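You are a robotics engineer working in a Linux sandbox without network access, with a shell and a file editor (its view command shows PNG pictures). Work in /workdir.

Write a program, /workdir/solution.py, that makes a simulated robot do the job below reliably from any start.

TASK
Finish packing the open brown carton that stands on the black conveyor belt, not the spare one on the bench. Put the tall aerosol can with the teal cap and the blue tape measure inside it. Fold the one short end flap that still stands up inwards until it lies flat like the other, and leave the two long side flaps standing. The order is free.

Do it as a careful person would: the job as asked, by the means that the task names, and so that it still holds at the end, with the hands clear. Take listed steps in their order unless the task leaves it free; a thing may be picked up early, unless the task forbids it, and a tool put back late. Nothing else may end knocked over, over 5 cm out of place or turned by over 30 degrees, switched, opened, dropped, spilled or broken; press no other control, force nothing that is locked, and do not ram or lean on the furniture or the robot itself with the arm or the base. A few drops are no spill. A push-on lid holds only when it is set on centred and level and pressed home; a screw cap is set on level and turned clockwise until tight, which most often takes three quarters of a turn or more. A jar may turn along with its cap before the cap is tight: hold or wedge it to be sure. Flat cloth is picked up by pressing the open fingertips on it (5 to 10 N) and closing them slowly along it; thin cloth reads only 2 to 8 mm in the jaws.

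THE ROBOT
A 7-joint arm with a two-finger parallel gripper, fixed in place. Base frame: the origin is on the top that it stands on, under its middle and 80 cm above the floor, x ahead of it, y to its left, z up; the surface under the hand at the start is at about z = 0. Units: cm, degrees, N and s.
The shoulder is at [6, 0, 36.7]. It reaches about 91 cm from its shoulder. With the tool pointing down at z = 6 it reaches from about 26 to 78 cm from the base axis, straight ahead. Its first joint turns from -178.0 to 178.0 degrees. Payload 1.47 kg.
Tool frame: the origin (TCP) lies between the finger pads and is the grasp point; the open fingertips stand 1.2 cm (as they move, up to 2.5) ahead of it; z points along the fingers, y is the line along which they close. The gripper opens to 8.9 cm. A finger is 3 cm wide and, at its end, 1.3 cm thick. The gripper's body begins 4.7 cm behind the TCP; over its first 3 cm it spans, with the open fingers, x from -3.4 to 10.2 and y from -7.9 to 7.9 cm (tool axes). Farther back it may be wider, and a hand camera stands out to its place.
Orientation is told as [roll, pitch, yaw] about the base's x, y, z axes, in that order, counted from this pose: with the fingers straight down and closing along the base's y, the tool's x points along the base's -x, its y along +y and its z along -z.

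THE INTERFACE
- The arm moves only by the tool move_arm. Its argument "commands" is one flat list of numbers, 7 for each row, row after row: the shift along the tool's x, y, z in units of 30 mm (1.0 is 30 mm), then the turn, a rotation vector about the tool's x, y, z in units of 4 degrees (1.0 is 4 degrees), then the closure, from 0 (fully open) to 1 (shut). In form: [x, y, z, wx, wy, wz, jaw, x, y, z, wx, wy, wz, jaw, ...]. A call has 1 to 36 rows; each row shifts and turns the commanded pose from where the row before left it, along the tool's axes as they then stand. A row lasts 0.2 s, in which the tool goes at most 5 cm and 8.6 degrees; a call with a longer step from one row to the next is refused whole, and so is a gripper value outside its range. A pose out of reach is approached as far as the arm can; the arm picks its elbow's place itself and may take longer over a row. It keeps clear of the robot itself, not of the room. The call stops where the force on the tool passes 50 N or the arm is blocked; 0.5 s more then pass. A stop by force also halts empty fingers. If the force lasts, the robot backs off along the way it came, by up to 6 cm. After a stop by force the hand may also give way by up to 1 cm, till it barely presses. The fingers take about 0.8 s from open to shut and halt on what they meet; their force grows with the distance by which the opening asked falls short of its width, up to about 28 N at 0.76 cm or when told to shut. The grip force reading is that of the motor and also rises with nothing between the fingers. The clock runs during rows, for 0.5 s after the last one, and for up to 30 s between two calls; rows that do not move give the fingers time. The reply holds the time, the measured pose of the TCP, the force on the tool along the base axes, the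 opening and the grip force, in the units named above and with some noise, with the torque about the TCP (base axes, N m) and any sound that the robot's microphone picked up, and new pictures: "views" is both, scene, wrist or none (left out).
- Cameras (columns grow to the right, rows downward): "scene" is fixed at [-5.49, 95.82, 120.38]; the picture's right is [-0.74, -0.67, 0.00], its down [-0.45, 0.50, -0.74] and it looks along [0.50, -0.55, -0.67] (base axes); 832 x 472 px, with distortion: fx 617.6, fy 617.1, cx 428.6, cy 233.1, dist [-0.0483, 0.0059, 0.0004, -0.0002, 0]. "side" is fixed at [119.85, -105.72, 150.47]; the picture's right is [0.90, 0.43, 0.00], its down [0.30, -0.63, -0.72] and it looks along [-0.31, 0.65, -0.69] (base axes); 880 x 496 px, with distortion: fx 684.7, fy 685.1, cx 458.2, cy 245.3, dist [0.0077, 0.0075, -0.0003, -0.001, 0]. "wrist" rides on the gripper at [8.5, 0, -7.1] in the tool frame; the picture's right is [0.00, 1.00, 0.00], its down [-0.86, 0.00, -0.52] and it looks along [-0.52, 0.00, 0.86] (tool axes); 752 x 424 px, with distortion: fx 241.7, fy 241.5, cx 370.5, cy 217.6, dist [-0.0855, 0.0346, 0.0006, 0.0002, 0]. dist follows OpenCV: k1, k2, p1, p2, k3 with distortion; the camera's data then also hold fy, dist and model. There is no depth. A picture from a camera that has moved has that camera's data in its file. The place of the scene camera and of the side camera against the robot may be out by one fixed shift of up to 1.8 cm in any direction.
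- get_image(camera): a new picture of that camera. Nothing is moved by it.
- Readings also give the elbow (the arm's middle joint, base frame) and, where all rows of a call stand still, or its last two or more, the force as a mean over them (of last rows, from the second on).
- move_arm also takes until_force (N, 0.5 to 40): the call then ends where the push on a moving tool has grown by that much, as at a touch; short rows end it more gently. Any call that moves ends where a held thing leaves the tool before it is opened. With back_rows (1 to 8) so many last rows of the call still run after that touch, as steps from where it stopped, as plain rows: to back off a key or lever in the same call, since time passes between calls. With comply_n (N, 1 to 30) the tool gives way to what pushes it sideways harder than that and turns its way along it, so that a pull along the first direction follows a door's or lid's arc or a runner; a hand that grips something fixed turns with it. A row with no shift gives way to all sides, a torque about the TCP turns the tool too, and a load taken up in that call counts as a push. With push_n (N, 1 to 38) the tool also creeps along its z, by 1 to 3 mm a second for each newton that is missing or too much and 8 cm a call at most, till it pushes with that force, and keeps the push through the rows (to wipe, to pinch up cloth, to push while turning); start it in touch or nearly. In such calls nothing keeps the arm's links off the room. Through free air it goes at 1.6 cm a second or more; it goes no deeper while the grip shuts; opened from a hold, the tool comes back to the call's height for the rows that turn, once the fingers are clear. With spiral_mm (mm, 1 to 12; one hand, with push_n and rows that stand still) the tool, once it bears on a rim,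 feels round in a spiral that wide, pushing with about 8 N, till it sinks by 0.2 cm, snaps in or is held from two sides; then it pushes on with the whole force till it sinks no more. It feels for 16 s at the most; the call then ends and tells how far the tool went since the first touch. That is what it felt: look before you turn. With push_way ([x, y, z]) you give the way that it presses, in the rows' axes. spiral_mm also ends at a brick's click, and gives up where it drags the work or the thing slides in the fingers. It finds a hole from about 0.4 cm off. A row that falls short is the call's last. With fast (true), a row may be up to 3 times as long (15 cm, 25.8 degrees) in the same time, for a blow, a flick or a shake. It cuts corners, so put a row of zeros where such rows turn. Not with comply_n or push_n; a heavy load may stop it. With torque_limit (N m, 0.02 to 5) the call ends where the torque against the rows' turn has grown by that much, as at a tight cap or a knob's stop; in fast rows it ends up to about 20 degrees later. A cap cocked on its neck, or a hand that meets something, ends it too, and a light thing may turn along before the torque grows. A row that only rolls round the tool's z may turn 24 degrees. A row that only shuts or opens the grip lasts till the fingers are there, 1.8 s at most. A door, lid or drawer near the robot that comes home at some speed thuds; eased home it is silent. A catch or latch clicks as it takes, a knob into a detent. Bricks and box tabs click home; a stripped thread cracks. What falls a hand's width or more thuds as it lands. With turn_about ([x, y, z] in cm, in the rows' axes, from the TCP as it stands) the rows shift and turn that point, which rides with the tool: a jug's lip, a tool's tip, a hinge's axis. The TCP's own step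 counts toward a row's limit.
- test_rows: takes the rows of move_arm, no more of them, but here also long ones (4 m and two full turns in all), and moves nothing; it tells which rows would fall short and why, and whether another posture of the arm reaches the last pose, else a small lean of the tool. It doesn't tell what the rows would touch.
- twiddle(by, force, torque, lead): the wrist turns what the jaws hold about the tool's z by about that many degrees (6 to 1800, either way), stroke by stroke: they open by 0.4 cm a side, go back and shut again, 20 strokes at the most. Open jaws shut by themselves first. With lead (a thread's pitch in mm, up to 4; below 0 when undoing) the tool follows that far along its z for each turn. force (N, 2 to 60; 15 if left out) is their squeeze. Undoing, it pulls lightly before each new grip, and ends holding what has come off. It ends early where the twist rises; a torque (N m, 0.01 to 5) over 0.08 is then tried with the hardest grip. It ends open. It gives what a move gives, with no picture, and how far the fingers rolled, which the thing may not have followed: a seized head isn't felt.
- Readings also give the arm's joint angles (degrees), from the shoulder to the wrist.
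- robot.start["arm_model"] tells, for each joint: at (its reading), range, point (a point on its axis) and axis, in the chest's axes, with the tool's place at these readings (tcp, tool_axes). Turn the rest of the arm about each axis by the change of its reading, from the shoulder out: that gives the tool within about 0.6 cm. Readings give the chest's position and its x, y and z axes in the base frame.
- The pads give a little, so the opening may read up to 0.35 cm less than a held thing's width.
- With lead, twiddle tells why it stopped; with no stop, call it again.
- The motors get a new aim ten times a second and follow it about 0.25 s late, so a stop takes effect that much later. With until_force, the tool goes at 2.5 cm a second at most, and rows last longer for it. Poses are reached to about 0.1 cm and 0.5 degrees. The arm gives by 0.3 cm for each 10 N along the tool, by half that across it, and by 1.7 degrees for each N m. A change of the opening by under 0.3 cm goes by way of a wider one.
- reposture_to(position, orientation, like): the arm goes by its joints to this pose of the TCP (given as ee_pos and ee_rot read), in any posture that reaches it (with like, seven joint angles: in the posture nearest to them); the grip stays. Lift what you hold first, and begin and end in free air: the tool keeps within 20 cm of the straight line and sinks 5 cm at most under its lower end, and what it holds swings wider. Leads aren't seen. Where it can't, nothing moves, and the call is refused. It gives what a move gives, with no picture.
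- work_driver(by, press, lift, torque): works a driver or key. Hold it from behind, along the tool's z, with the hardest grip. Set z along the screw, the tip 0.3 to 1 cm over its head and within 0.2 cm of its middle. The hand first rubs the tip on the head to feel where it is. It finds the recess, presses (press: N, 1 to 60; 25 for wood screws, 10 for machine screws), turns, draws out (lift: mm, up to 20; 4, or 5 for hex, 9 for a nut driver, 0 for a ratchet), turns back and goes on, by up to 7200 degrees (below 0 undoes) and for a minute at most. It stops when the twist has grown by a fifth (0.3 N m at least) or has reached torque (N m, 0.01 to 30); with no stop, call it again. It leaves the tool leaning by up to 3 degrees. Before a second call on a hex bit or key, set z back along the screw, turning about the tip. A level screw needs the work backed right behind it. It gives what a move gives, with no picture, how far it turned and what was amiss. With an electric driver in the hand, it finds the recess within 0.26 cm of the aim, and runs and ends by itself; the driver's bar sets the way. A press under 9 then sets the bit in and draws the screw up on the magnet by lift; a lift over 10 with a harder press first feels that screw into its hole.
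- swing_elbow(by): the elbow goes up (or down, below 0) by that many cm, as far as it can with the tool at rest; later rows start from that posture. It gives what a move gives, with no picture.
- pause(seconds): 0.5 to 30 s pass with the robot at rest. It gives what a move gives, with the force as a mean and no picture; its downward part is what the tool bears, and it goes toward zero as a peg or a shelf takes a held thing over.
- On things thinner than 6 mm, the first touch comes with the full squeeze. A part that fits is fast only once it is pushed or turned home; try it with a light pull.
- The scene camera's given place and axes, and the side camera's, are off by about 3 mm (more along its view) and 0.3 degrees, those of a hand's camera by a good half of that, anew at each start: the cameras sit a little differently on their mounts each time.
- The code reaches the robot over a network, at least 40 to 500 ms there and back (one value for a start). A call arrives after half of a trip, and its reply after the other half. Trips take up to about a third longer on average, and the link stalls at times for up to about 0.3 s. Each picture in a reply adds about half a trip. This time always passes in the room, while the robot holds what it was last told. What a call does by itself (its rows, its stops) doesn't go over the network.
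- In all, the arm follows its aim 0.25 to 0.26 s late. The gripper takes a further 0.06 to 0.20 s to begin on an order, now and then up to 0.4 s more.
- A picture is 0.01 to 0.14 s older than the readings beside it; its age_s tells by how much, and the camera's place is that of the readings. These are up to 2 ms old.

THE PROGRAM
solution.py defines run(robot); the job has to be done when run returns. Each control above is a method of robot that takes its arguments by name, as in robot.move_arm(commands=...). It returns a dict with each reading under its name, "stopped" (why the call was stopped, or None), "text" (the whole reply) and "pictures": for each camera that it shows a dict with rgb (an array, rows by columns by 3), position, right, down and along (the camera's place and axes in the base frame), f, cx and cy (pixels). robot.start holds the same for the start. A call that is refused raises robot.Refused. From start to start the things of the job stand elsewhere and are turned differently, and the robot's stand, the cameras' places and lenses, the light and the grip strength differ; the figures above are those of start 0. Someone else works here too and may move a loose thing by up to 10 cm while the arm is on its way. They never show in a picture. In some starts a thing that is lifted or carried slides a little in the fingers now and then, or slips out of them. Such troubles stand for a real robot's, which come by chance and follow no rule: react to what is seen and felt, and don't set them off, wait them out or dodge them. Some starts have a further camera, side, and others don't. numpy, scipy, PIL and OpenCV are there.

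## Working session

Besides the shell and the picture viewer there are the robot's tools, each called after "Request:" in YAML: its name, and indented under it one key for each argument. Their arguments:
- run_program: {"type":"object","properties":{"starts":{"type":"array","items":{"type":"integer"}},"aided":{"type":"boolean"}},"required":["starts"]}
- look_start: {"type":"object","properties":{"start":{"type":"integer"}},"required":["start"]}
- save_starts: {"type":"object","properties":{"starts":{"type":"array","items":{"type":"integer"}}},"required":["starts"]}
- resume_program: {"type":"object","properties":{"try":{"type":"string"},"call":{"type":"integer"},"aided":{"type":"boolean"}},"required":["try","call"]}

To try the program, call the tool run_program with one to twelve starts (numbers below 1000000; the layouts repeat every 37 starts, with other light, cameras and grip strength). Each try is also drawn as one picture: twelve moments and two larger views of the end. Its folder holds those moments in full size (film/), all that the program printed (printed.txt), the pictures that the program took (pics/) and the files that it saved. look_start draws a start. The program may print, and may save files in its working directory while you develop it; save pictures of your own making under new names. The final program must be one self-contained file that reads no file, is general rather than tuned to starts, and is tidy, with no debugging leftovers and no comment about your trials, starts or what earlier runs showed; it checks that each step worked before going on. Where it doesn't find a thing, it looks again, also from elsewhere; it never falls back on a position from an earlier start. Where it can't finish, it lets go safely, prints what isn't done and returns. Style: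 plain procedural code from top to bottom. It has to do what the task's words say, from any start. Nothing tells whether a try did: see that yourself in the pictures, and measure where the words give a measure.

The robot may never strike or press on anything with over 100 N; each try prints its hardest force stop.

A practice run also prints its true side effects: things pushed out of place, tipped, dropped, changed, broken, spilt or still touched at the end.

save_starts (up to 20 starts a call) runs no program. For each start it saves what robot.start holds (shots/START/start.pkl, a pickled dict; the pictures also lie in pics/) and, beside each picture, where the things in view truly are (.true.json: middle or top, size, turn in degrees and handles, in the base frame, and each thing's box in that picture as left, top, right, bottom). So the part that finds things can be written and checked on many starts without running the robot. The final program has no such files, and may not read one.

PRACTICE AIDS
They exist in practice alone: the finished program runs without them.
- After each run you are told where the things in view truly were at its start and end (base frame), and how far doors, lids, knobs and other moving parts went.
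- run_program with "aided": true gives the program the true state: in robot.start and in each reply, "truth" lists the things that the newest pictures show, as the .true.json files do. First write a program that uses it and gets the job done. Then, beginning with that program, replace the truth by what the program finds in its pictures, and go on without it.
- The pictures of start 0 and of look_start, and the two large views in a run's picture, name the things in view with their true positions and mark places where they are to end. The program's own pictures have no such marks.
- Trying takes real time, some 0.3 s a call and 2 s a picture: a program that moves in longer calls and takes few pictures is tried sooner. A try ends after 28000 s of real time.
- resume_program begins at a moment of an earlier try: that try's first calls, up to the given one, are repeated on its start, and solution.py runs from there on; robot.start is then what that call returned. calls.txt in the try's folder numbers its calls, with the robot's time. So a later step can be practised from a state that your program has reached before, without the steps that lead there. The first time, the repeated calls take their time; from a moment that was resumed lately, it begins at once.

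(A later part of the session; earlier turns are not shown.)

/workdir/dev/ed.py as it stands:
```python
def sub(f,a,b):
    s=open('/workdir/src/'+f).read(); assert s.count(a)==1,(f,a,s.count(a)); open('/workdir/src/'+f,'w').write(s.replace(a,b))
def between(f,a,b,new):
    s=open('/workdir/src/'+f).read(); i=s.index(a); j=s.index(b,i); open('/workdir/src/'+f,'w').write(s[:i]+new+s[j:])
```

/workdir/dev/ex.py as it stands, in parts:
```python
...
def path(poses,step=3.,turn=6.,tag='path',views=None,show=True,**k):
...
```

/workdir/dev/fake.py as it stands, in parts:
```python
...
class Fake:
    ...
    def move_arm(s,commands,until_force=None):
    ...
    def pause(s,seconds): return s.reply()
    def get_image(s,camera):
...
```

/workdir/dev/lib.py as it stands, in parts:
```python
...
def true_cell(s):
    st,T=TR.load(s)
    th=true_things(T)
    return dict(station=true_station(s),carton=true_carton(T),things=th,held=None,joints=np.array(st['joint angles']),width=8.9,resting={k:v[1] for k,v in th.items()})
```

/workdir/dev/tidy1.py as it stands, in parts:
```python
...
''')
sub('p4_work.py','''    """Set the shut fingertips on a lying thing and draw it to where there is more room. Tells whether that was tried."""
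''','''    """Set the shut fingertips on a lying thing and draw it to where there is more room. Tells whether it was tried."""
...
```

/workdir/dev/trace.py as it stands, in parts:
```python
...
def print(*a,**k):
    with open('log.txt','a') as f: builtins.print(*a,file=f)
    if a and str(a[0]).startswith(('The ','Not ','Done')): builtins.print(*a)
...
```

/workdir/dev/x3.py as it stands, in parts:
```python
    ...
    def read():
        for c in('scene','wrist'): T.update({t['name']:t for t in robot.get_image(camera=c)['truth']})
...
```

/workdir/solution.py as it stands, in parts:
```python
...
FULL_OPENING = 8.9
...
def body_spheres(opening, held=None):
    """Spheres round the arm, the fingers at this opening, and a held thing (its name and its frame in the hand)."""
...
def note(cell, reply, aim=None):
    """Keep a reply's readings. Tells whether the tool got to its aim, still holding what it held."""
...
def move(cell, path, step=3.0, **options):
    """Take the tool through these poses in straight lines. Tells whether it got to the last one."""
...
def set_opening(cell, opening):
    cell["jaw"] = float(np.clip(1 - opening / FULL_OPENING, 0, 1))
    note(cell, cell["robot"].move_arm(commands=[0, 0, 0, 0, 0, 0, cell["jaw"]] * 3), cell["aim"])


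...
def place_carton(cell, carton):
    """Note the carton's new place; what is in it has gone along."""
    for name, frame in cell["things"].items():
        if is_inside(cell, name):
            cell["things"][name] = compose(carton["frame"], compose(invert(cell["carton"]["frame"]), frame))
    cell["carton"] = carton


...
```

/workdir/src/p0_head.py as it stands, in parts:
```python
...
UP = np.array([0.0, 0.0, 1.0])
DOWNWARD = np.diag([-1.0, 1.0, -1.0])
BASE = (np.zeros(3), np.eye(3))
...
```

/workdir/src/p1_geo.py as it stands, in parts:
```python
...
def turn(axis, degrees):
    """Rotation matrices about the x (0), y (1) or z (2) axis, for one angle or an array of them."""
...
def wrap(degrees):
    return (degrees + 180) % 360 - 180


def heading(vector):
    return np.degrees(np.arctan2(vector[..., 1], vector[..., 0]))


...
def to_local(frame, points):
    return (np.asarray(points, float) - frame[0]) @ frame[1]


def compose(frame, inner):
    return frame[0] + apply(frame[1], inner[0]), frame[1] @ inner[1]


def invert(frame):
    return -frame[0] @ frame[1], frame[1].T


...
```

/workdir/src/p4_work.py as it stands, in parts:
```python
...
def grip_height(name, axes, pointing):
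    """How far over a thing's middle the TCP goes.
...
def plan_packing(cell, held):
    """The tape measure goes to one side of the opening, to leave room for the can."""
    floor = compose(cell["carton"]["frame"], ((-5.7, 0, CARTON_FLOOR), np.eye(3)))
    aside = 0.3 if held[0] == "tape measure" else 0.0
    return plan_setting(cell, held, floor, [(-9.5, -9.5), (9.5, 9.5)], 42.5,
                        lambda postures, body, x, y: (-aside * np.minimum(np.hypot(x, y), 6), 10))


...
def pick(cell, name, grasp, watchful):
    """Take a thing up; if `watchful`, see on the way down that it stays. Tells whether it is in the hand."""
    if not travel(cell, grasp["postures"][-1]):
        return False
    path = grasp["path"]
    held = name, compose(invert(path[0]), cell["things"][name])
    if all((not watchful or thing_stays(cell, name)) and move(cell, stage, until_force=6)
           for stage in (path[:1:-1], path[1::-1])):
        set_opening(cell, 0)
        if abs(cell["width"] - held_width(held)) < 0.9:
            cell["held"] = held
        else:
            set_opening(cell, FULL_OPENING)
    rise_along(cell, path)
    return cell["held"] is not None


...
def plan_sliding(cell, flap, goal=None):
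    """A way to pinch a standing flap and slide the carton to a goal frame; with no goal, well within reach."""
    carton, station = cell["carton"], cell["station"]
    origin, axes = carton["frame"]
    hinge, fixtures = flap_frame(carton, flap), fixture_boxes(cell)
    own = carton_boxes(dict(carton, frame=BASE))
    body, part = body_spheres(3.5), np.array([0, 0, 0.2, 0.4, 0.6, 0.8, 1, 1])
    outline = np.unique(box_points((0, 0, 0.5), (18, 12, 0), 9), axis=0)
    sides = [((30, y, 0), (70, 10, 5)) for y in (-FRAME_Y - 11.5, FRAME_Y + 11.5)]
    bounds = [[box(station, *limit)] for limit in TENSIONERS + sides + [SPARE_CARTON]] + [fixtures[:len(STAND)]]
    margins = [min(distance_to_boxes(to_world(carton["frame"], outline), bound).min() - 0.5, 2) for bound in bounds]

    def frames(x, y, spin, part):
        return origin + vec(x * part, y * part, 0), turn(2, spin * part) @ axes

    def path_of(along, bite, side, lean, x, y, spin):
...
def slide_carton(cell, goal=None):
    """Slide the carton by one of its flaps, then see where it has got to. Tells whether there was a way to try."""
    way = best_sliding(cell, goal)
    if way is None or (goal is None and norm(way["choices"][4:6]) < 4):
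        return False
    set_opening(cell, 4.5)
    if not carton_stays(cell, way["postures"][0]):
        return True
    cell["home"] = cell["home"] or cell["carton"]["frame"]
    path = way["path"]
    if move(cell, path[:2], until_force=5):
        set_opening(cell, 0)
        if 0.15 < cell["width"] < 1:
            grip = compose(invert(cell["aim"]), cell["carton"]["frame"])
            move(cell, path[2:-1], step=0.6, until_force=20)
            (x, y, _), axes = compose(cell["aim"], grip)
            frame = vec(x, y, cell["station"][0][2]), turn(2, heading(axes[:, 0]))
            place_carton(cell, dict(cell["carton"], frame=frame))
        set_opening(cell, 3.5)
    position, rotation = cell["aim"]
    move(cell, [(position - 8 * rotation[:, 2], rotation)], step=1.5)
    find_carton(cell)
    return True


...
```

```bash
cd /workdir/dev; cat t4.py; cat lib.py | head -60; ls ../shots | tr '\n' ' '
```

```text
import sys; sys.path.insert(0,'/workdir/dev')
from lib import *
def falls(cell):
    trial = dict(cell, things={}); o=[]
    for name, half in HALF.items():
        trial["things"][name] = BASE
        held = name, invert((grip_height(name, BASE[1], -UP) * UP, DOWNWARD))
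        way = plan_packing(trial, held); o.append(way and round(way['choices'][2],1))
        if way: trial["things"][name] = compose(way["path"][0], held[1])
        else: del trial['things'][name]
    return o,plan_fold(cell) is not None
def job(s):
    cell=true_cell(s); cell['things']={}; t=time.time()
    ok=can_work_here(cell); c=cell['carton']['frame']
    out=f"{s:2d} at {to_local(cell['station'],c[0])[:2]} yaw {wrap(heading(c[1][:,0])-heading(cell['station'][1][:,0])):.0f} r {reach(c[0]):.0f} work {ok} "
    if not ok:
        out+=str(falls(cell))
        ws=[plan_sliding(cell,k) for k in range(3)]; out+='\n     '+str([w and round(w['cost'],1) for w in ws])
        w=min(filter(None,ws),key=lambda w:w['cost'],default=None)
        if w:
            x,y,a=w['choices'][4:]; cell['carton']['frame']=(c[0]+[x,y,0],turn(2,a)@c[1]); g=cell['carton']['frame']
            out+=f" {w['choices']} -> {to_local(cell['station'],g[0])[:2]} r {reach(g[0]):.0f} {falls(cell)} back {[ (lambda w:w and round(w['cost'],1))(plan_sliding(cell,k,c)) for k in range(3)]}"
    return out+' %.0fs'%(time.time()-t)
if __name__=='__main__':
    from multiprocessing import Pool
    L=[int(x) for x in sys.argv[1:]] or [s for s in range(37) if s!=21]
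    for o in Pool(2).imap(job,L): print(o,flush=True)
import sys; sys.path.insert(0,'/workdir/dev')
import glob
for _f in sorted(glob.glob('/workdir/src/p*.py')): exec(compile(open(_f).read(),_f,'exec'))
import truth as TR, time, pickle, json
np.set_printoptions(precision=1,suppress=True,linewidth=200)
def true_station(s,T=None):
    l=s%37
    if l==20: return np.array([45,55,.6]),turn(2,0)
    if l in(0,2,18,20,23,30): return np.array([45,45,.6]),turn(2,0)
    if l in(10,11): return np.array([63.64,7.07,.6]),turn(2,-45)
    if l==34: return np.zeros(3),turn(2,90)
    if l in(3,15,32): return turn(2,45)@[-5.1,0,0],turn(2,45)
    return np.zeros(3),turn(2,45)
def true_carton(T):
    c,y=TR.carton(T); g=lambda k:T.get(k+' flap of the open carton',{}).get('now',0)
    return dict(frame=(c-[0,0,25.2],turn(2,y)),tilts=np.array([g('back'),g('front'),g('trailing'),90.]))
def true_things(T):
    c=T['contact cleaner can']; t=T['tape measure']
    return {'can':(np.array(c['centre'])+[0,0,.7],np.eye(3)),'tape measure':(np.array(t['centre'],float),turn(2,t['yaw']))}
def true_cell(s):
    st,T=TR.load(s)
    th=true_things(T)
    return dict(station=true_station(s),carton=true_carton(T),things=th,held=None,joints=np.array(st['joint angles']),width=8.9,resting={k:v[1] for k,v in th.items()})
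0 1 10 11 12 13 14 15 16 17 18 19 2 20 22 23 24 25 26 27 28 29 3 30 31 32 33 34 35 36 37 38 39 4 5 6 7 8 9 
```

```bash
cd /workdir/dev; export OMP_NUM_THREADS=1 OPENBLAS_NUM_THREADS=1; cat > t9.py <<'EOF'
import sys; sys.path.insert(0,'/workdir/dev')
from lib import *
def fall(cell):
    name='tape measure'; trial=dict(cell,things={name:BASE})
    held = name, invert((grip_height(name, BASE[1], -UP) * UP, DOWNWARD))
    way = plan_packing(trial, held); return way and round(way['choices'][2],1)
def job(s):
    cell=true_cell(s); cell['things']={}; st=cell['station']; c=cell['carton']['frame']
    yaw0=wrap(heading(c[1][:,0])-heading(st[1][:,0]))
    out=f"{s} base {to_local(st,[0,0,0])[:2]} carton {to_local(st,c[0])[:2]} yaw {yaw0:.0f}\n"
    for x,y,yaw in [(0,-5,0),(0,-5,180),(0,-10,0),(5,-5,0),(13,-10,0),(13,-10,180),(14,-3,30),(13,0,60),(20,-10,0),(0,-2,15),(12,0,90),(12,0,-90)]:
        cell['carton']['frame']=compose(st,((x,y,0),turn(2,yaw)))
        out+=f" ({x},{y},{yaw}):{fall(cell)}"
    return out
if __name__=='__main__':
    from multiprocessing import Pool
    for o in Pool(2).imap(job,[0,2,10,11,20]): print(o,flush=True)
EOF
python t9.py; python t4.py 0 2 10 11 20
```

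```text
0 base [-45. -45.] carton [36.6 -1.2] yaw 59
 (0,-5,0):0.0 (0,-5,180):0.0 (0,-10,0):0.0 (5,-5,0):0.0 (13,-10,0):3.5 (13,-10,180):0.0 (14,-3,30):5.3 (13,0,60):6.6 (20,-10,0):7.0 (0,-2,15):0.0 (12,0,90):5.9 (12,0,-90):5.7
2 base [-45. -45.] carton [28.2 -3.5] yaw 146
 (0,-5,0):0.0 (0,-5,180):0.0 (0,-10,0):0.0 (5,-5,0):0.0 (13,-10,0):3.5 (13,-10,180):0.0 (14,-3,30):5.3 (13,0,60):6.6 (20,-10,0):7.0 (0,-2,15):0.0 (12,0,90):5.9 (12,0,-90):5.7
10 base [-40. -50.] carton [34.9 -6.8] yaw 14
 (0,-5,0):0.0 (0,-5,180):0.0 (0,-10,0):0.0 (5,-5,0):0.0 (13,-10,0):3.0 (13,-10,180):0.0 (14,-3,30):3.3 (13,0,60):6.3 (20,-10,0):3.2 (0,-2,15):0.0 (12,0,90):5.6 (12,0,-90):4.3
11 base [-40. -50.] carton [28.6  6.9] yaw 63
 (0,-5,0):0.0 (0,-5,180):0.0 (0,-10,0):0.0 (5,-5,0):0.0 (13,-10,0):3.0 (13,-10,180):0.0 (14,-3,30):3.3 (13,0,60):6.3 (20,-10,0):3.2 (0,-2,15):0.0 (12,0,90):5.6 (12,0,-90):4.3
20 base [-45. -55.] carton [25.3  2.6] yaw 45
 (0,-5,0):4.0 (0,-5,180):5.3 (0,-10,0):2.6 (5,-5,0):6.9 (13,-10,0):6.3 (13,-10,180):7.0 (14,-3,30):9.2 (13,0,60):10.8 (20,-10,0):12.4 (0,-2,15):3.4 (12,0,90):12.4 (12,0,-90):16.9
 0 at [36.6 -1.2] yaw 59 r 87 work False ([np.float64(18.3), None], True)
     [np.float64(9.9), None, np.float64(10.9)] [ -9.1   2.7  -0.2  21.2 -22.1   0.4   6.2] -> [14.5 -0.8] r 69 ([np.float64(8.6), np.float64(0.0)], True) back [np.float64(-1.6), None, np.float64(-0.1)] 54s
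 2 at [28.2 -3.5] yaw 146 r 79 work False ([np.float64(16.8), None], False)
     [np.float64(8.9), None, None] [ 13.8   1.8   0.5  -7.4 -29.   -0.   22.3] -> [-0.9 -3.5] r 56 ([np.float64(4.2), np.float64(0.0)], True) back [np.float64(-1.7), None, None] 62s
10 at [34.9 -6.8] yaw 14 r 81 work False ([np.float64(15.0), np.float64(2.3)], True)
     [np.float64(8.2), np.float64(9.6), np.float64(8.6)] [-12.3   2.9  -0.6  19.4 -10.7  26.8   0.1] -> [8.4 4.5] r 67 ([np.float64(4.5), np.float64(0.0)], True) back [np.float64(-2.0), np.float64(-0.9), np.float64(-1.3)] 43s
11 at [28.6  6.9] yaw 63 r 83 work False ([np.float64(15.9), None], True)
     [np.float64(6.0), np.float64(9.5), np.float64(8.4)] [ -7.9   2.7   0.4  17.9 -25.1  16.  -45.2] -> [-0.5  0.4] r 58 ([np.float64(0.0), np.float64(0.0)], True) back [np.float64(-1.3), np.float64(0.6), np.float64(-0.5)] 48s
20 at [25.3  2.6] yaw 45 r 86 work False ([np.float64(17.6), None], True)
     [np.float64(14.3), np.float64(13.2), None] [ 12.4   2.9  -1.  -19.4 -26.1  -0.4 -31.4] -> [-0.8  2.2] r 69 ([np.float64(8.1), np.float64(0.0)], True) back [np.float64(-0.5), np.float64(-0.5), None] 37s
```

```bash
cd /workdir/runs/031_start111; grep -n move_arm calls.txt | cut -d: -f2 | awk '{printf "%s@%s ",$1,$2}'; echo; tail -32 calls.txt | tr '\n' ';'; ls film
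```

```text
38@73.9 43@83.9 44@85.7 45@94.6 46@96.2 47@97.8 48@99.6 61@134.0 92@181.5 95@187.6 96@189.2 97@193.8 102@215.8 103@218.6 104@220.3 105@227.5 106@228.7 113@237.8 142@282.5 145@288.5 146@290.1 147@294.8 150@310.6 151@314.1 152@315.8 153@320.3 154@322.0 173@356.0 176@362.1 177@363.7 178@368.3 184@394.6 185@397.7 186@399.4 187@407.2 188@408.4 189@409.9 196@436.8 201@452.9 202@459.3 203@461.7 204@464.4 216@489.0 221@499.4 222@501.2 223@510.4 224@512.8 225@514.8 
203 461.7 s move_arm;204 464.4 s move_arm;205 465.8 s reposture_to;206 467.0 s reposture_to;207 468.1 s pause;208 468.2 s get_image;209 470.7 s reposture_to;210 471.9 s pause;211 472.0 s get_image;212 474.2 s reposture_to;213 476.0 s reposture_to;214 477.1 s pause;215 477.3 s get_image;216 489.0 s move_arm;217 491.5 s reposture_to;218 493.3 s reposture_to;219 494.4 s pause;220 494.6 s get_image;221 499.4 s move_arm;222 501.2 s move_arm;223 510.4 s move_arm;224 512.8 s move_arm;225 514.8 s move_arm;226 517.5 s reposture_to;227 518.6 s pause;228 518.8 s get_image;229 520.5 s reposture_to;230 521.7 s pause;231 521.8 s get_image;232 524.3 s reposture_to;233 525.5 s pause;234 525.6 s get_image;00_0s.png
01_17s.png
02_33s.png
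03_86s.png
04_108s.png
05_154s.png
06_182s.png
07_239s.png
08_289s.png
09_368s.png
10_439s.png
11_526s.png
```

View /workdir/runs/031_start111/film.png

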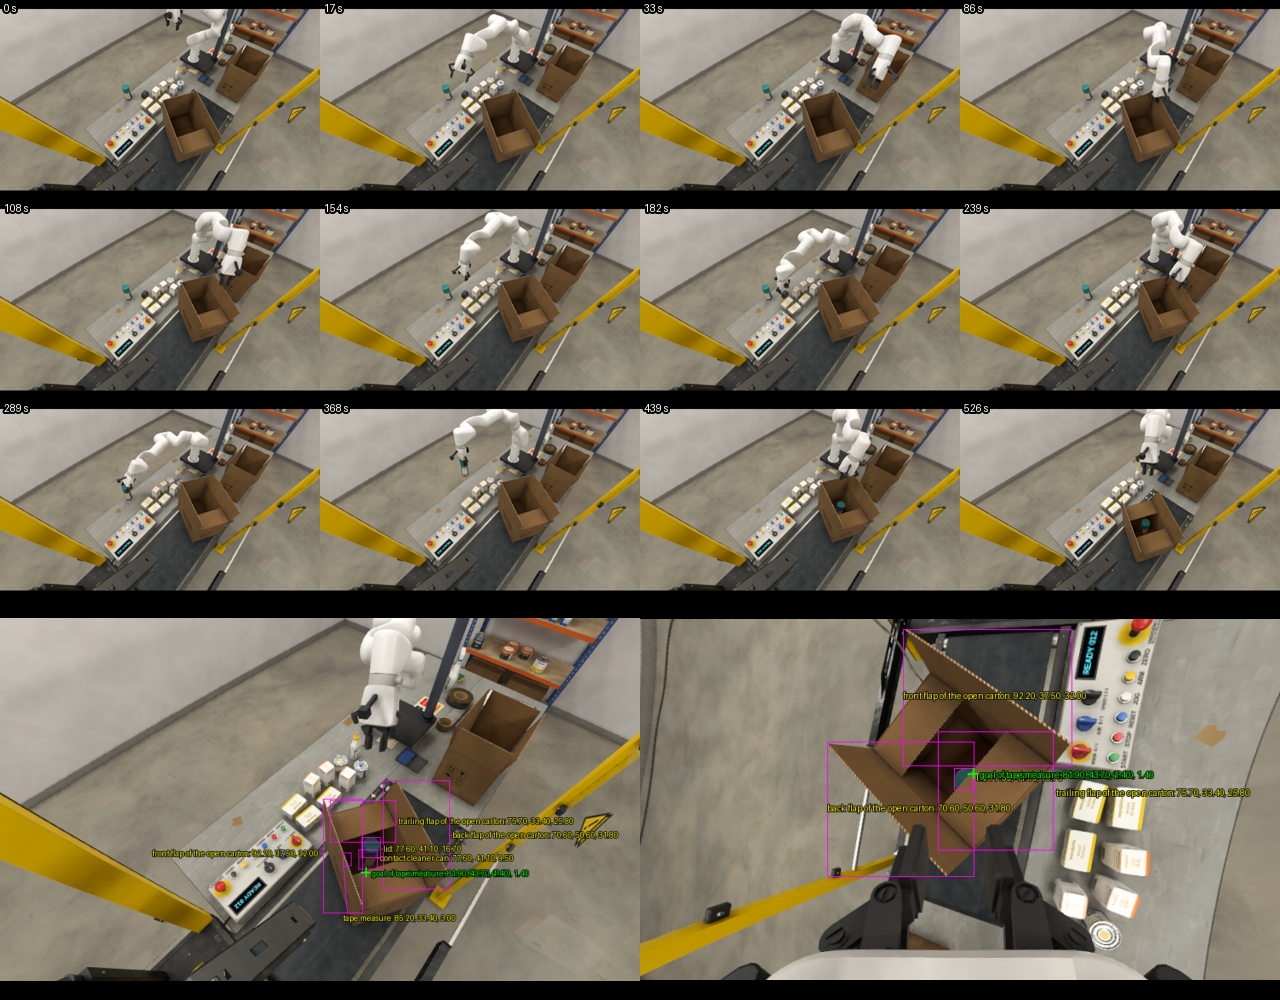

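```bash
cd /workdir; cat > dev/x5.py <<'EOF'
exec(open('/workdir/dev/built_031.py').read())
def run(robot):
    cell={"robot":robot,"jaw":1.0,"held":None}
    note(cell,robot.start)
    def show(tag):
        p=robot.pause(seconds=0.5)
        r=robot.get_image(camera='scene')
        T={t['name']:t for t in r['truth']}
        c=T.get('open carton',{})
        print(tag,'pos',cell['pose'][0].round(1),'y',cell['pose'][1][:,1].round(2),'z',cell['pose'][1][:,2].round(2),'w',p['width'],'F',p['wrist_force'],'M',p['moment'],'flap',T['back flap of the open carton']['now'],c.get('centre'),c.get('tilt'))
    show('end')
    pos,rot=cell['aim']
    f=np.array(robot.start['wrist_force'])*[1,1,0]; f/=norm(f)
    for k in (1,2,3):
        move(cell,[(pos+0.4*k*f,rot)],step=0.6); show('back %d'%k)
    set_opening(cell,3.5); show('open')
    pos,rot=cell['aim']
    move(cell,[(pos-8*rot[:,2],rot)],step=1.5); show('out')
EOF
cp dev/x5.py solution.py
```

```text
(no output)
```

Request:
resume_program:
  try: "031_start111"
  call: 223
  aided: true

```text
start 111: the program ran to its end; ended at 526 s after 17 calls; force stops 0; side effects: none; picture: runs/033_start111/film.png
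truly, at the start (base frame, cm): contact cleaner can middle [85.4, -20.8, 8.1], turned -102.0 degrees; tape measure middle [73.2, -10.1, 3.3], turned 178.0 degrees; trailing flap of the open carton middle [72.6, 28.8, 31.5], turned to 3.0 degrees (shut 90.0, open 0.0)
truly, at the end (base frame, cm): contact cleaner can middle [76.9, 41.1, 9.5], turned 30.0 degrees; open carton top [81.1, 43.9, 1.4], turned 60.0 degrees; tape measure middle [80.1, 32.8, 4.7], turned -55.0 degrees; trailing flap of the open carton middle [75.1, 33.4, 25.8], turned to 89.5 degrees (shut 90.0, open 0.0); back flap of the open carton middle [69.6, 50.5, 31.8], turned to -15.2 degrees (shut 90.0, open 0.0); lid middle [76.9, 41.1, 16.7], turned 30.0 degrees; leading flap of the open carton middle [87.1, 54.3, 25.8], turned to 89.3 degrees (shut 90.0, open 0.0); front flap of the open carton middle [91.6, 37.8, 32.0], turned to -2.5 degrees (shut 90.0, open 0.0); open carton middle [81.1, 43.9, 13.4], turned 60.0 degrees
truly, parts that move: trailing flap of the open carton turns from 90 (shut) to 0 (open) degrees: 3 at the start, 3 to 94.5 on the way, 89.5 at the end; start button slides from 0 (shut) to 5 (open) mm: -0 at the start, -0 to -0 on the way, -0 at the end; stop button slides from 0 (shut) to 5 (open) mm: -0 at the start, -0 to -0 on the way, -0 at the end; main switch turns from 0 (shut) to 90 (open) degrees: 90 at the start, 90 to 90 on the way, 90 at the end; reset button slides from 0 (shut) to 5 (open) mm: -0 at the start, -0 to -0 on the way, -0 at the end; air valve turns from 0 (shut) to 90 (open) degrees: 90 at the start, 90 to 90 on the way, 90 at the end; front flap of the open carton turns from 90 (shut) to 0 (open) degrees: -2 at the start, -2.5 to -2 on the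 way, -2.5 at the end; jog button slides from 0 (shut) to 5 (open) mm: -0 at the start, -0 to -0 on the way, -0 at the end
end pos [66.5 44.7 34.2] y [ 0.83 -0.5   0.25] z [ 0.34  0.1  -0.93] w 0.36 F [-4.4, 0.5, -0.3] M [0.2, 0.24, -0.08] flap -14.4 [82.0, 43.8, 13.5] 0
back 1 pos [66.2 44.7 34.1] y [ 0.83 -0.5   0.26] z [ 0.35  0.1  -0.93] w 0.36 F [0.6, -0.2, -5.2] M [0.08, 0.08, 0.07] flap -14.7 [81.9, 43.8, 13.4] 0
back 2 pos [65.8 44.6 34.1] y [ 0.83 -0.49  0.26] z [ 0.35  0.1  -0.93] w 0.36 F [1.4, 0.2, -6.1] M [-0.05, 0.01, 0.17] flap -15.2 [81.5, 43.8, 13.4] 0
back 3 pos [65.4 44.6 34.1] y [ 0.83 -0.49  0.27] z [ 0.36  0.1  -0.93] w 0.36 F [2.2, 0.0, -3.3] M [-0.11, 0.02, 0.27] flap -15.3 [81.1, 43.9, 13.4] 0
open pos [65.4 44.6 34.2] y [ 0.83 -0.5   0.26] z [ 0.35  0.1  -0.93] w 3.48 F [0.0, -0.3, 0.5] M [-0.04, -0.02, -0.03] flap -15.2 [81.1, 43.9, 13.4] 0
out pos [62.6 43.9 41.7] y [ 0.83 -0.5   0.26] z [ 0.35  0.1  -0.93] w 3.48 F [-0.1, 0.0, 0.2] M [0.01, 0.03, 0.02] flap -15.2 [81.1, 43.9, 13.4] 0
```

```bash
cd /workdir; cat > dev/x6.py <<'EOF'
exec(open('/workdir/dev/built_031.py').read())
def run(robot):
    cell={"robot":robot,"jaw":1.0,"held":None}
    note(cell,robot.start)
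    for cam in ('scene','wrist'):
        r=robot.get_image(camera=cam)
        print({t['name']:t['now'] for t in r['truth'] if 'flap' in t['name']})
    print('pos',cell['pose'][0].round(1),'y',cell['pose'][1][:,1].round(2),'z',cell['pose'][1][:,2].round(2),'w',cell['width'],robot.start['wrist_force'],robot.start['moment'])
EOF
cp dev/x6.py solution.py
```

```text
(no output)
```

Request:
resume_program:
  try: "031_start111"
  call: 46
  aided: true

```text
start 111: the program ran to its end; ended at 96 s after 2 calls; force stops 0; side effects: carton was pushed out of place; carton far is still touched; picture: runs/034_start111/film.png
truly, at the start (base frame, cm): contact cleaner can middle [85.4, -20.8, 8.1], turned -102.0 degrees; tape measure middle [73.2, -10.1, 3.3], turned 178.0 degrees; trailing flap of the open carton middle [72.6, 28.8, 31.5], turned to 3.0 degrees (shut 90.0, open 0.0)
truly, at the end (base frame, cm): contact cleaner can middle [85.4, -20.8, 8.1], turned -102.0 degrees; open carton top [61.1, 44.0, 2.7], turned 60.0 degrees; tape measure middle [73.2, -10.1, 3.3], turned 178.0 degrees; trailing flap of the open carton middle [49.5, 30.5, 32.6], turned to 3.0 degrees (shut 90.0, open 0.0); back flap of the open carton middle [48.2, 51.5, 31.8], turned to 1.2 degrees (shut 90.0, open 0.0); leading flap of the spare carton middle [19.2, 52.0, 30.9], turned to 6.0 degrees (shut 90.0, open 0.0); front flap of the open carton middle [68.6, 39.7, 34.3], turned to -2.0 degrees (shut 90.0, open 0.0); leading flap of the open carton middle [64.9, 55.8, 26.9], turned to 89.5 degrees (shut 90.0, open 0.0); open carton middle [60.0, 44.7, 14.6], turned 60.0 degrees; front flap of the spare carton middle [2.0, 39.6, 31.3], turned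 to -6.0 degrees (shut 90.0, open 0.0); light bulb box middle [52.0, 9.1, 5.9], turned 4.0 degrees; small enamel tin middle [41.0, 9.1, 3.6], turned -15.0 degrees
truly, parts that move: trailing flap of the open carton turns from 90 (shut) to 0 (open) degrees: 3 at the start, 3 to 3 on the way, 3 at the end; start button slides from 0 (shut) to 5 (open) mm: -0 at the start, -0 to -0 on the way, -0 at the end; stop button slides from 0 (shut) to 5 (open) mm: -0 at the start, -0 to -0 on the way, -0 at the end; main switch turns from 0 (shut) to 90 (open) degrees: 90 at the start, 90 to 90 on the way, 90 at the end; reset button slides from 0 (shut) to 5 (open) mm: -0 at the start, -0 to -0 on the way, -0 at the end; air valve turns from 0 (shut) to 90 (open) degrees: 90 at the start, 90 to 90 on the way, 90 at the end; front flap of the open carton turns from 90 (shut) to 0 (open) degrees: -2 at the start, -2 to -2 on the way, -2 at the end; jog button slides from 0 (shut) to 5 (open) mm: -0 at the start, -0 to -0 on the way, -0 at the end
{'trailing flap of the open carton': 3.0, 'back flap of the open carton': 1.2, 'leading flap of the spare carton': 6.0, 'front flap of the open carton': -2.0, 'leading flap of the open carton': 89.6, 'front flap of the spare carton': -6.0}
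{'trailing flap of the open carton': 3.0, 'back flap of the open carton': 1.2, 'leading flap of the spare carton': 6.0, 'front flap of the open carton': -2.0, 'leading flap of the open carton': 89.5, 'front flap of the spare carton': -6.0}
pos [42.1 41.4 34.8] y [ 0.86 -0.5   0.08] z [ 0.2   0.19 -0.96] w 0.36 [2.1, -0.1, 0.3] [-0.14, -0.16, 0.1]
```

```bash
cd /workdir; cat > dev/x7.py <<'EOF'
exec(open('/workdir/dev/built_031.py').read())
def run(robot):
    cell={"robot":robot,"jaw":1.0,"held":None}
    note(cell,robot.start)
    def show(tag):
        p=robot.pause(seconds=0.5)
        r=robot.get_image(camera='scene')
        T={t['name']:t for t in r['truth']}
        c=T.get('open carton',{})
        print(tag,p['clock'],'pos',cell['pose'][0].round(1),'y',cell['pose'][1][:,1].round(2),'z',cell['pose'][1][:,2].round(2),'w',p['width'],'F',p['wrist_force'],'M',p['moment'],'flap',T['back flap of the open carton']['now'],c.get('centre'),c.get('tilt'))
    show('end')
    for k in (1,2,3):
        note(cell,robot.move_arm(commands=[0,0,0,0,0,0,1.0]*8,comply_n=1)); show('give %d'%k)
    set_opening(cell,3.5); show('open')
    pos,rot=cell['aim']
    move(cell,[(pos-8*rot[:,2],rot)],step=1.5); show('out')
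EOF
cp dev/x7.py solution.py
```

```text
(no output)
```

Request:
resume_program:
  try: "031_start111"
  call: 46
  aided: true

```text
start 111: the program ran to its end; ended at 114 s after 17 calls; force stops 0; side effects: carton was pushed out of place; picture: runs/035_start111/film.png
truly, at the start (base frame, cm): contact cleaner can middle [85.4, -20.8, 8.1], turned -102.0 degrees; tape measure middle [73.2, -10.1, 3.3], turned 178.0 degrees; trailing flap of the open carton middle [72.6, 28.8, 31.5], turned to 3.0 degrees (shut 90.0, open 0.0)
truly, at the end (base frame, cm): contact cleaner can middle [85.4, -20.8, 8.1], turned -102.0 degrees; open carton top [60.6, 44.0, 1.4], turned 59.0 degrees; tape measure middle [73.2, -10.1, 3.3], turned 178.0 degrees; trailing flap of the open carton middle [51.5, 29.0, 31.5], turned to 3.0 degrees (shut 90.0, open 0.0); back flap of the open carton middle [49.5, 50.8, 31.8], turned to -12.4 degrees (shut 90.0, open 0.0); leading flap of the spare carton middle [19.2, 52.0, 30.9], turned to 6.0 degrees (shut 90.0, open 0.0); front flap of the open carton middle [70.9, 37.7, 32.0], turned to -2.3 degrees (shut 90.0, open 0.0); leading flap of the open carton middle [66.9, 54.3, 25.8], turned to 89.4 degrees (shut 90.0, open 0.0); open carton middle [60.6, 44.0, 13.4], turned 59.0 degrees; front flap of the spare carton middle [2.0, 39.6, 31.3], turned to -6.0 degrees (shut 90.0, open 0.0)
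truly, parts that move: trailing flap of the open carton turns from 90 (shut) to 0 (open) degrees: 3 at the start, 3 to 3 on the way, 3 at the end; back flap of the open carton turns from 90 (shut) to 0 (open) degrees: 1.2 at the start, -12.4 to 1.2 on the way, -12.4 at the end; leading flap of the spare carton turns from 90 (shut) to 0 (open) degrees: 6 at the start, 6 to 6 on the way, 6 at the end; front flap of the open carton turns from 90 (shut) to 0 (open) degrees: -2 at the start, -2.3 to -2 on the way, -2.3 at the end; leading flap of the open carton turns from 90 (shut) to 0 (open) degrees: 89.6 at the start, 89.4 to 89.6 on the way, 89.4 at the end; front flap of the spare carton turns from 90 (shut) to 0 (open) degrees: -6 at the start, -6 to -6 on the way, -6 at the end
end 96.3 pos [42.1 41.4 34.8] y [ 0.86 -0.5   0.08] z [ 0.2   0.19 -0.96] w 0.36 F [1.4, 0.3, 0.3] M [-0.08, -0.15, 0.08] flap 1.2 [60.0, 44.7, 14.6] 6
give 1 100.0 pos [42.2 41.4 34.9] y [ 0.86 -0.51  0.08] z [ 0.2   0.19 -0.96] w 0.36 F [0.5, -2.9, 0.7] M [-0.14, -0.02, -0.17] flap 0.3 [59.9, 44.5, 14.4] 5
give 2 103.5 pos [42.3 41.4 34.9] y [ 0.86 -0.51  0.08] z [ 0.2   0.19 -0.96] w 0.36 F [1.3, 0.1, -0.2] M [-0.15, -0.01, -0.13] flap 0.2 [59.9, 44.6, 14.4] 5
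give 3 107.1 pos [42.4 41.3 34.9] y [ 0.86 -0.51  0.08] z [ 0.2   0.19 -0.96] w 0.36 F [0.9, 0.6, 0.9] M [-0.09, -0.06, -0.09] flap 0.0 [60.0, 44.6, 14.3] 5
open 110.1 pos [42.4 41.3 34.9] y [ 0.86 -0.5   0.08] z [ 0.2   0.19 -0.96] w 3.48 F [0.4, 0.0, 0.1] M [0.01, 0.0, -0.01] flap -12.4 [60.6, 44.0, 13.4] 0
out 113.2 pos [40.8 39.7 42.6] y [ 0.86 -0.51  0.08] z [ 0.2   0.19 -0.96] w 3.48 F [0.1, 0.2, 0.4] M [-0.02, 0.0, -0.03] flap -12.4 [60.6, 44.0, 13.4] 0
```

```bash
cd /workdir; sed -e '/for k in (1,2,3):/d' -e '/comply_n/d' -e 's/set_opening(cell,3.5)/set_opening(cell,8.9)/' dev/x7.py > solution.py; cd dev; cat > tidy2.py <<'EOF'
from ed import *
sub('p4_work.py','''    body, part = body_spheres(3.5), np.array([0, 0, 0.2, 0.4, 0.6, 0.8, 1, 1])
''','''    body = np.unique(np.vstack([body_spheres(3.5), body_spheres(FULL_OPENING)]), axis=0)
    part = np.array([0, 0, 0.2, 0.4, 0.6, 0.8, 1, 1])
''')
sub('p4_work.py','''    """Slide the carton by one of its flaps, then see where it has got to. Tells whether there was a way to try."""
''','''    """Slide the carton by one of its flaps, then see where it has got to. Tells whether there was a way to try.

    The carton may tip a little as it slides, so the fingers then open wide for the flap to swing free as it settles.
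    """
''')
sub('p4_work.py','''        set_opening(cell, 3.5)
''','''        set_opening(cell, FULL_OPENING)
''')
EOF
python tidy2.py; export OMP_NUM_THREADS=1 OPENBLAS_NUM_THREADS=1; timeout 560 python t4.py 0 2 10 11 20 18 23 30 4 25 28 33 | sed 's/np.float64//g'
```

```text
 0 at [36.6 -1.2] yaw 59 r 87 work False ([(18.3), None], True)
     [(9.9), None, (10.9)] [ -9.1   2.7  -0.2  21.2 -22.1   0.4   6.2] -> [14.5 -0.8] r 69 ([(8.6), (0.0)], True) back [(-1.6), None, (-0.1)] 54s
 2 at [28.2 -3.5] yaw 146 r 79 work False ([(16.8), None], False)
     [(8.9), None, None] [ 13.8   1.8   0.5  -7.4 -29.   -0.   22.3] -> [-0.9 -3.5] r 56 ([(4.2), (0.0)], True) back [(-1.7), None, None] 62s
10 at [34.9 -6.8] yaw 14 r 81 work False ([(15.0), (2.3)], True)
     [(8.3), (9.6), (8.4)] [-13.    2.3   0.1  25.1 -14.8  30.8 -10.7] -> [2.7 4.5] r 63 ([(3.7), (0.0)], True) back [(-1.6), (-0.9), None] 47s
11 at [28.6  6.9] yaw 63 r 83 work False ([(15.9), None], True)
     [(7.9), (10.4), (9.1)] [-13.9   2.2   0.3  10.1 -15.5   5.8  -1.2] -> [13.5  0. ] r 67 ([(6.0), (0.0)], True) back [(-2.4), (0.8), (-1.7)] 45s
20 at [25.3  2.6] yaw 45 r 86 work False ([(17.7), None], True)
     [(12.6), (13.5), None] [-11.4   2.    0.2  22.9 -24.4   0.2 -27.5] -> [0.9 2.8] r 70 ([(7.9), (0.0)], True) back [(-1.0), (-0.4), None] 50s
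18 at [28.8 -3.3] yaw -18 r 80 work False ([(15.7), (23.4)], True)
     [None, (2.6), (3.2)] [ 12.2   3.2   0.8  -3.1 -29.8  -1.9  17.4] -> [-1.  -5.2] r 55 ([(0.0), (0.0)], True) back [None, (-1.5), (-1.9)] 54s
23 at [30.7 -0.1] yaw -38 r 83 work False ([(17.7), None], True)
     [None, (6.3), (4.9)] [ -7.6   2.4   1.   15.3 -31.6  -5.2  38. ] -> [-0.9 -5.3] r 55 ([(0.0), (0.0)], True) back [None, (1.0), (-1.8)] 60s
30 at [41.9 -6.8] yaw -16 r 89 work False ([(29.7), None], True)
     [None, (4.4), (5.1)] [ 12.1   2.4   0.7 -23.5 -42.9   1.9  16. ] -> [-1.  -4.9] r 55 ([(0.0), (0.0)], True) back [None, (-0.7), (-0.3)] 61s
 4 at [54.5  0.4] yaw -168 r 50 work False ([(0.0), (0.0)], False)
     [(-0.5), (-0.3), None] [ 15.5   2.2   1.    1.2  -0.2 -11.6  -1. ] -> [46.1 -7.7] r 42 ([(0.0), (0.0)], True) back [(-2.4), (-2.3), None] 100s
25 at [63.2  3.2] yaw -105 r 59 work False ([(3.9), (3.6)], True)
     [None, (-2.0), (-0.2)] [ -4.3   3.2  -1.   -0.1 -10.  -11.8   0.1] -> [47.8  1.9] r 44 ([(0.0), (0.0)], True) back [None, (-2.6), (-0.7)] 72s
28 at [56.7  0.9] yaw -174 r 53 work False ([(0.0), (0.0)], False)
     [(-1.0), (0.7), None] [  3.8   3.2  -0.5   0.3  -0.8 -14.9   0.5] -> [45.6 -9. ] r 42 ([(0.0), (0.0)], True) back [(-2.5), (-2.1), None] 68s
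33 at [59.  -3.8] yaw -180 r 55 work False ([(0.0), (2.8)], False)
     [(-1.4), (-0.2), None] [ 15.2   3.   -0.5   6.4  -5.2 -15.1   0. ] -> [ 44.7 -10.8] r 41 ([(0.0), (0.0)], True) back [(-2.2), (-1.4), None] 51s
```

Request:
resume_program:
  try: "031_start111"
  call: 46
  aided: true

```text
start 111: the program ran to its end; ended at 103 s after 8 calls; force stops 0; side effects: carton was pushed out of place; picture: runs/036_start111/film.png
truly, at the start (base frame, cm): contact cleaner can middle [85.4, -20.8, 8.1], turned -102.0 degrees; tape measure middle [73.2, -10.1, 3.3], turned 178.0 degrees; trailing flap of the open carton middle [72.6, 28.8, 31.5], turned to 3.0 degrees (shut 90.0, open 0.0)
truly, at the end (base frame, cm): contact cleaner can middle [85.4, -20.8, 8.1], turned -102.0 degrees; open carton top [60.9, 43.9, 1.4], turned 59.0 degrees; tape measure middle [73.2, -10.1, 3.3], turned 178.0 degrees; trailing flap of the open carton middle [51.9, 28.9, 31.5], turned to 3.0 degrees (shut 90.0, open 0.0); back flap of the open carton middle [49.5, 50.7, 31.8], turned to -15.2 degrees (shut 90.0, open 0.0); leading flap of the spare carton middle [19.2, 52.0, 30.9], turned to 6.0 degrees (shut 90.0, open 0.0); front flap of the open carton middle [71.3, 37.7, 32.0], turned to -2.6 degrees (shut 90.0, open 0.0); leading flap of the open carton middle [67.1, 54.2, 25.8], turned to 89.7 degrees (shut 90.0, open 0.0); open carton middle [60.9, 43.9, 13.4], turned 59.0 degrees; front flap of the spare carton middle [2.0, 39.6, 31.3], turned to -6.0 degrees (shut 90.0, open 0.0)
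truly, parts that move: trailing flap of the open carton turns from 90 (shut) to 0 (open) degrees: 3 at the start, 3 to 3 on the way, 3 at the end; back flap of the open carton turns from 90 (shut) to 0 (open) degrees: 1.2 at the start, -15.2 to 1.2 on the way, -15.2 at the end; leading flap of the spare carton turns from 90 (shut) to 0 (open) degrees: 6 at the start, 6 to 6 on the way, 6 at the end; front flap of the open carton turns from 90 (shut) to 0 (open) degrees: -2 at the start, -2.6 to -2 on the way, -2.6 at the end; leading flap of the open carton turns from 90 (shut) to 0 (open) degrees: 89.6 at the start, 89.5 to 89.7 on the way, 89.7 at the end; front flap of the spare carton turns from 90 (shut) to 0 (open) degrees: -6 at the start, -6 to -6 on the way, -6 at the end
end 96.3 pos [42.1 41.4 34.8] y [ 0.86 -0.5   0.08] z [ 0.2   0.19 -0.96] w 0.36 F [1.4, 0.3, 0.3] M [-0.08, -0.15, 0.08] flap 1.2 [60.0, 44.7, 14.6] 6
open 99.8 pos [42.1 41.4 34.8] y [ 0.86 -0.5   0.07] z [ 0.2   0.19 -0.96] w 8.82 F [0.6, -0.2, 0.2] M [0.0, 0.02, -0.02] flap -15.2 [60.9, 43.9, 13.4] 0
out 103.0 pos [40.6 39.8 42.5] y [ 0.86 -0.5   0.07] z [ 0.2   0.19 -0.96] w 8.87 F [0.3, 0.0, 0.4] M [0.0, -0.03, 0.02] flap -15.2 [60.9, 43.9, 13.4] 0
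```

```bash
cd /workdir/dev; cat > tidy3.py <<'EOF'
from ed import *
sub('p4_work.py','''    body = np.unique(np.vstack([body_spheres(3.5), body_spheres(FULL_OPENING)]), axis=0)
    part = np.array([0, 0, 0.2, 0.4, 0.6, 0.8, 1, 1])
''','''    body, part = body_spheres(3.5), np.array([0, 0, 0.2, 0.4, 0.6, 0.8, 1, 1])
''')
sub('p4_work.py','''    """Slide the carton by one of its flaps, then see where it has got to. Tells whether there was a way to try.

    The carton may tip a little as it slides, so the fingers then open wide for the flap to swing free as it settles.
    """
''','''    """Slide the carton by one of its flaps, then see where it has got to. Tells whether there was a way to try."""
''')
sub('p4_work.py','''            place_carton(cell, dict(cell["carton"], frame=frame))
        set_opening(cell, FULL_OPENING)
''','''            place_carton(cell, dict(cell["carton"], frame=frame))
        set_opening(cell, 3.5)
''')
EOF
python tidy3.py; cd ..; python - <<'EOF'
s=open('dev/x7.py').read()
i=s.index("    for k in (1,2,3)"); j=s.index("    set_opening")
s=s[:i]+'''    for k in (1,2):
        pos,rot=cell['aim']; y=rot[:,1]*[1,1,0]; y/=norm(y)
        print(move(cell,[(pos+4*y,rot)],step=0.25,until_force=2)); show('back %d'%k)
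'''+s[j:]
open('solution.py','w').write(s)
EOF
```

```text
(no output)
```

Request:
resume_program:
  try: "031_start111"
  call: 46
  aided: true

```text
start 111: the program ran to its end; ended at 108 s after 14 calls; force stops 0; side effects: carton was pushed out of place; picture: runs/037_start111/film.png
truly, at the start (base frame, cm): contact cleaner can middle [85.4, -20.8, 8.1], turned -102.0 degrees; tape measure middle [73.2, -10.1, 3.3], turned 178.0 degrees; trailing flap of the open carton middle [72.6, 28.8, 31.5], turned to 3.0 degrees (shut 90.0, open 0.0)
truly, at the end (base frame, cm): contact cleaner can middle [85.4, -20.8, 8.1], turned -102.0 degrees; open carton top [61.1, 43.9, 1.4], turned 60.0 degrees; tape measure middle [73.2, -10.1, 3.3], turned 178.0 degrees; trailing flap of the open carton middle [52.3, 28.8, 31.5], turned to 3.0 degrees (shut 90.0, open 0.0); back flap of the open carton middle [49.4, 50.7, 31.7], turned to -17.0 degrees (shut 90.0, open 0.0); leading flap of the spare carton middle [19.2, 52.0, 30.9], turned to 6.0 degrees (shut 90.0, open 0.0); front flap of the open carton middle [71.5, 37.9, 32.0], turned to -2.4 degrees (shut 90.0, open 0.0); leading flap of the open carton middle [67.2, 54.3, 25.8], turned to 89.5 degrees (shut 90.0, open 0.0); open carton middle [61.1, 43.9, 13.4], turned 60.0 degrees; front flap of the spare carton middle [2.0, 39.6, 31.3], turned to -6.0 degrees (shut 90.0, open 0.0)
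truly, parts that move: trailing flap of the open carton turns from 90 (shut) to 0 (open) degrees: 3 at the start, 3 to 3 on the way, 3 at the end; back flap of the open carton turns from 90 (shut) to 0 (open) degrees: 1.2 at the start, -17 to 1.2 on the way, -17 at the end; leading flap of the spare carton turns from 90 (shut) to 0 (open) degrees: 6 at the start, 6 to 6 on the way, 6 at the end; front flap of the open carton turns from 90 (shut) to 0 (open) degrees: -2 at the start, -2.4 to -2 on the way, -2.4 at the end; leading flap of the open carton turns from 90 (shut) to 0 (open) degrees: 89.6 at the start, 89.4 to 89.6 on the way, 89.5 at the end; front flap of the spare carton turns from 90 (shut) to 0 (open) degrees: -6 at the start, -6 to -6 on the way, -6 at the end
end 96.3 pos [42.1 41.4 34.8] y [ 0.86 -0.5   0.08] z [ 0.2   0.19 -0.96] w 0.36 F [1.4, 0.3, 0.3] M [-0.08, -0.15, 0.08] flap 1.2 [60.0, 44.7, 14.6] 6
False
back 1 99.1 pos [42.6 41.2 34.9] y [ 0.86 -0.5   0.08] z [ 0.2   0.19 -0.96] w 0.36 F [1.7, 1.8, 2.1] M [-0.15, -0.11, 0.08] flap 0.1 [60.2, 44.5, 14.4] 5
False
back 2 101.6 pos [42.6 41.1 34.9] y [ 0.86 -0.5   0.08] z [ 0.2   0.19 -0.96] w 0.36 F [1.4, 0.9, 2.7] M [-0.05, -0.09, 0.08] flap -0.3 [60.2, 44.5, 14.3] 5
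open 104.6 pos [42.6 41.2 34.8] y [ 0.86 -0.5   0.08] z [ 0.2   0.19 -0.96] w 3.47 F [0.0, 0.5, -0.4] M [-0.01, 0.02, 0.01] flap -17.0 [61.1, 43.9, 13.4] 0
out 107.7 pos [41.1 39.7 42.5] y [ 0.86 -0.5   0.08] z [ 0.2   0.19 -0.96] w 3.47 F [0.4, 0.0, 0.1] M [0.01, 0.0, -0.01] flap -17.0 [61.1, 43.9, 13.4] 0
```

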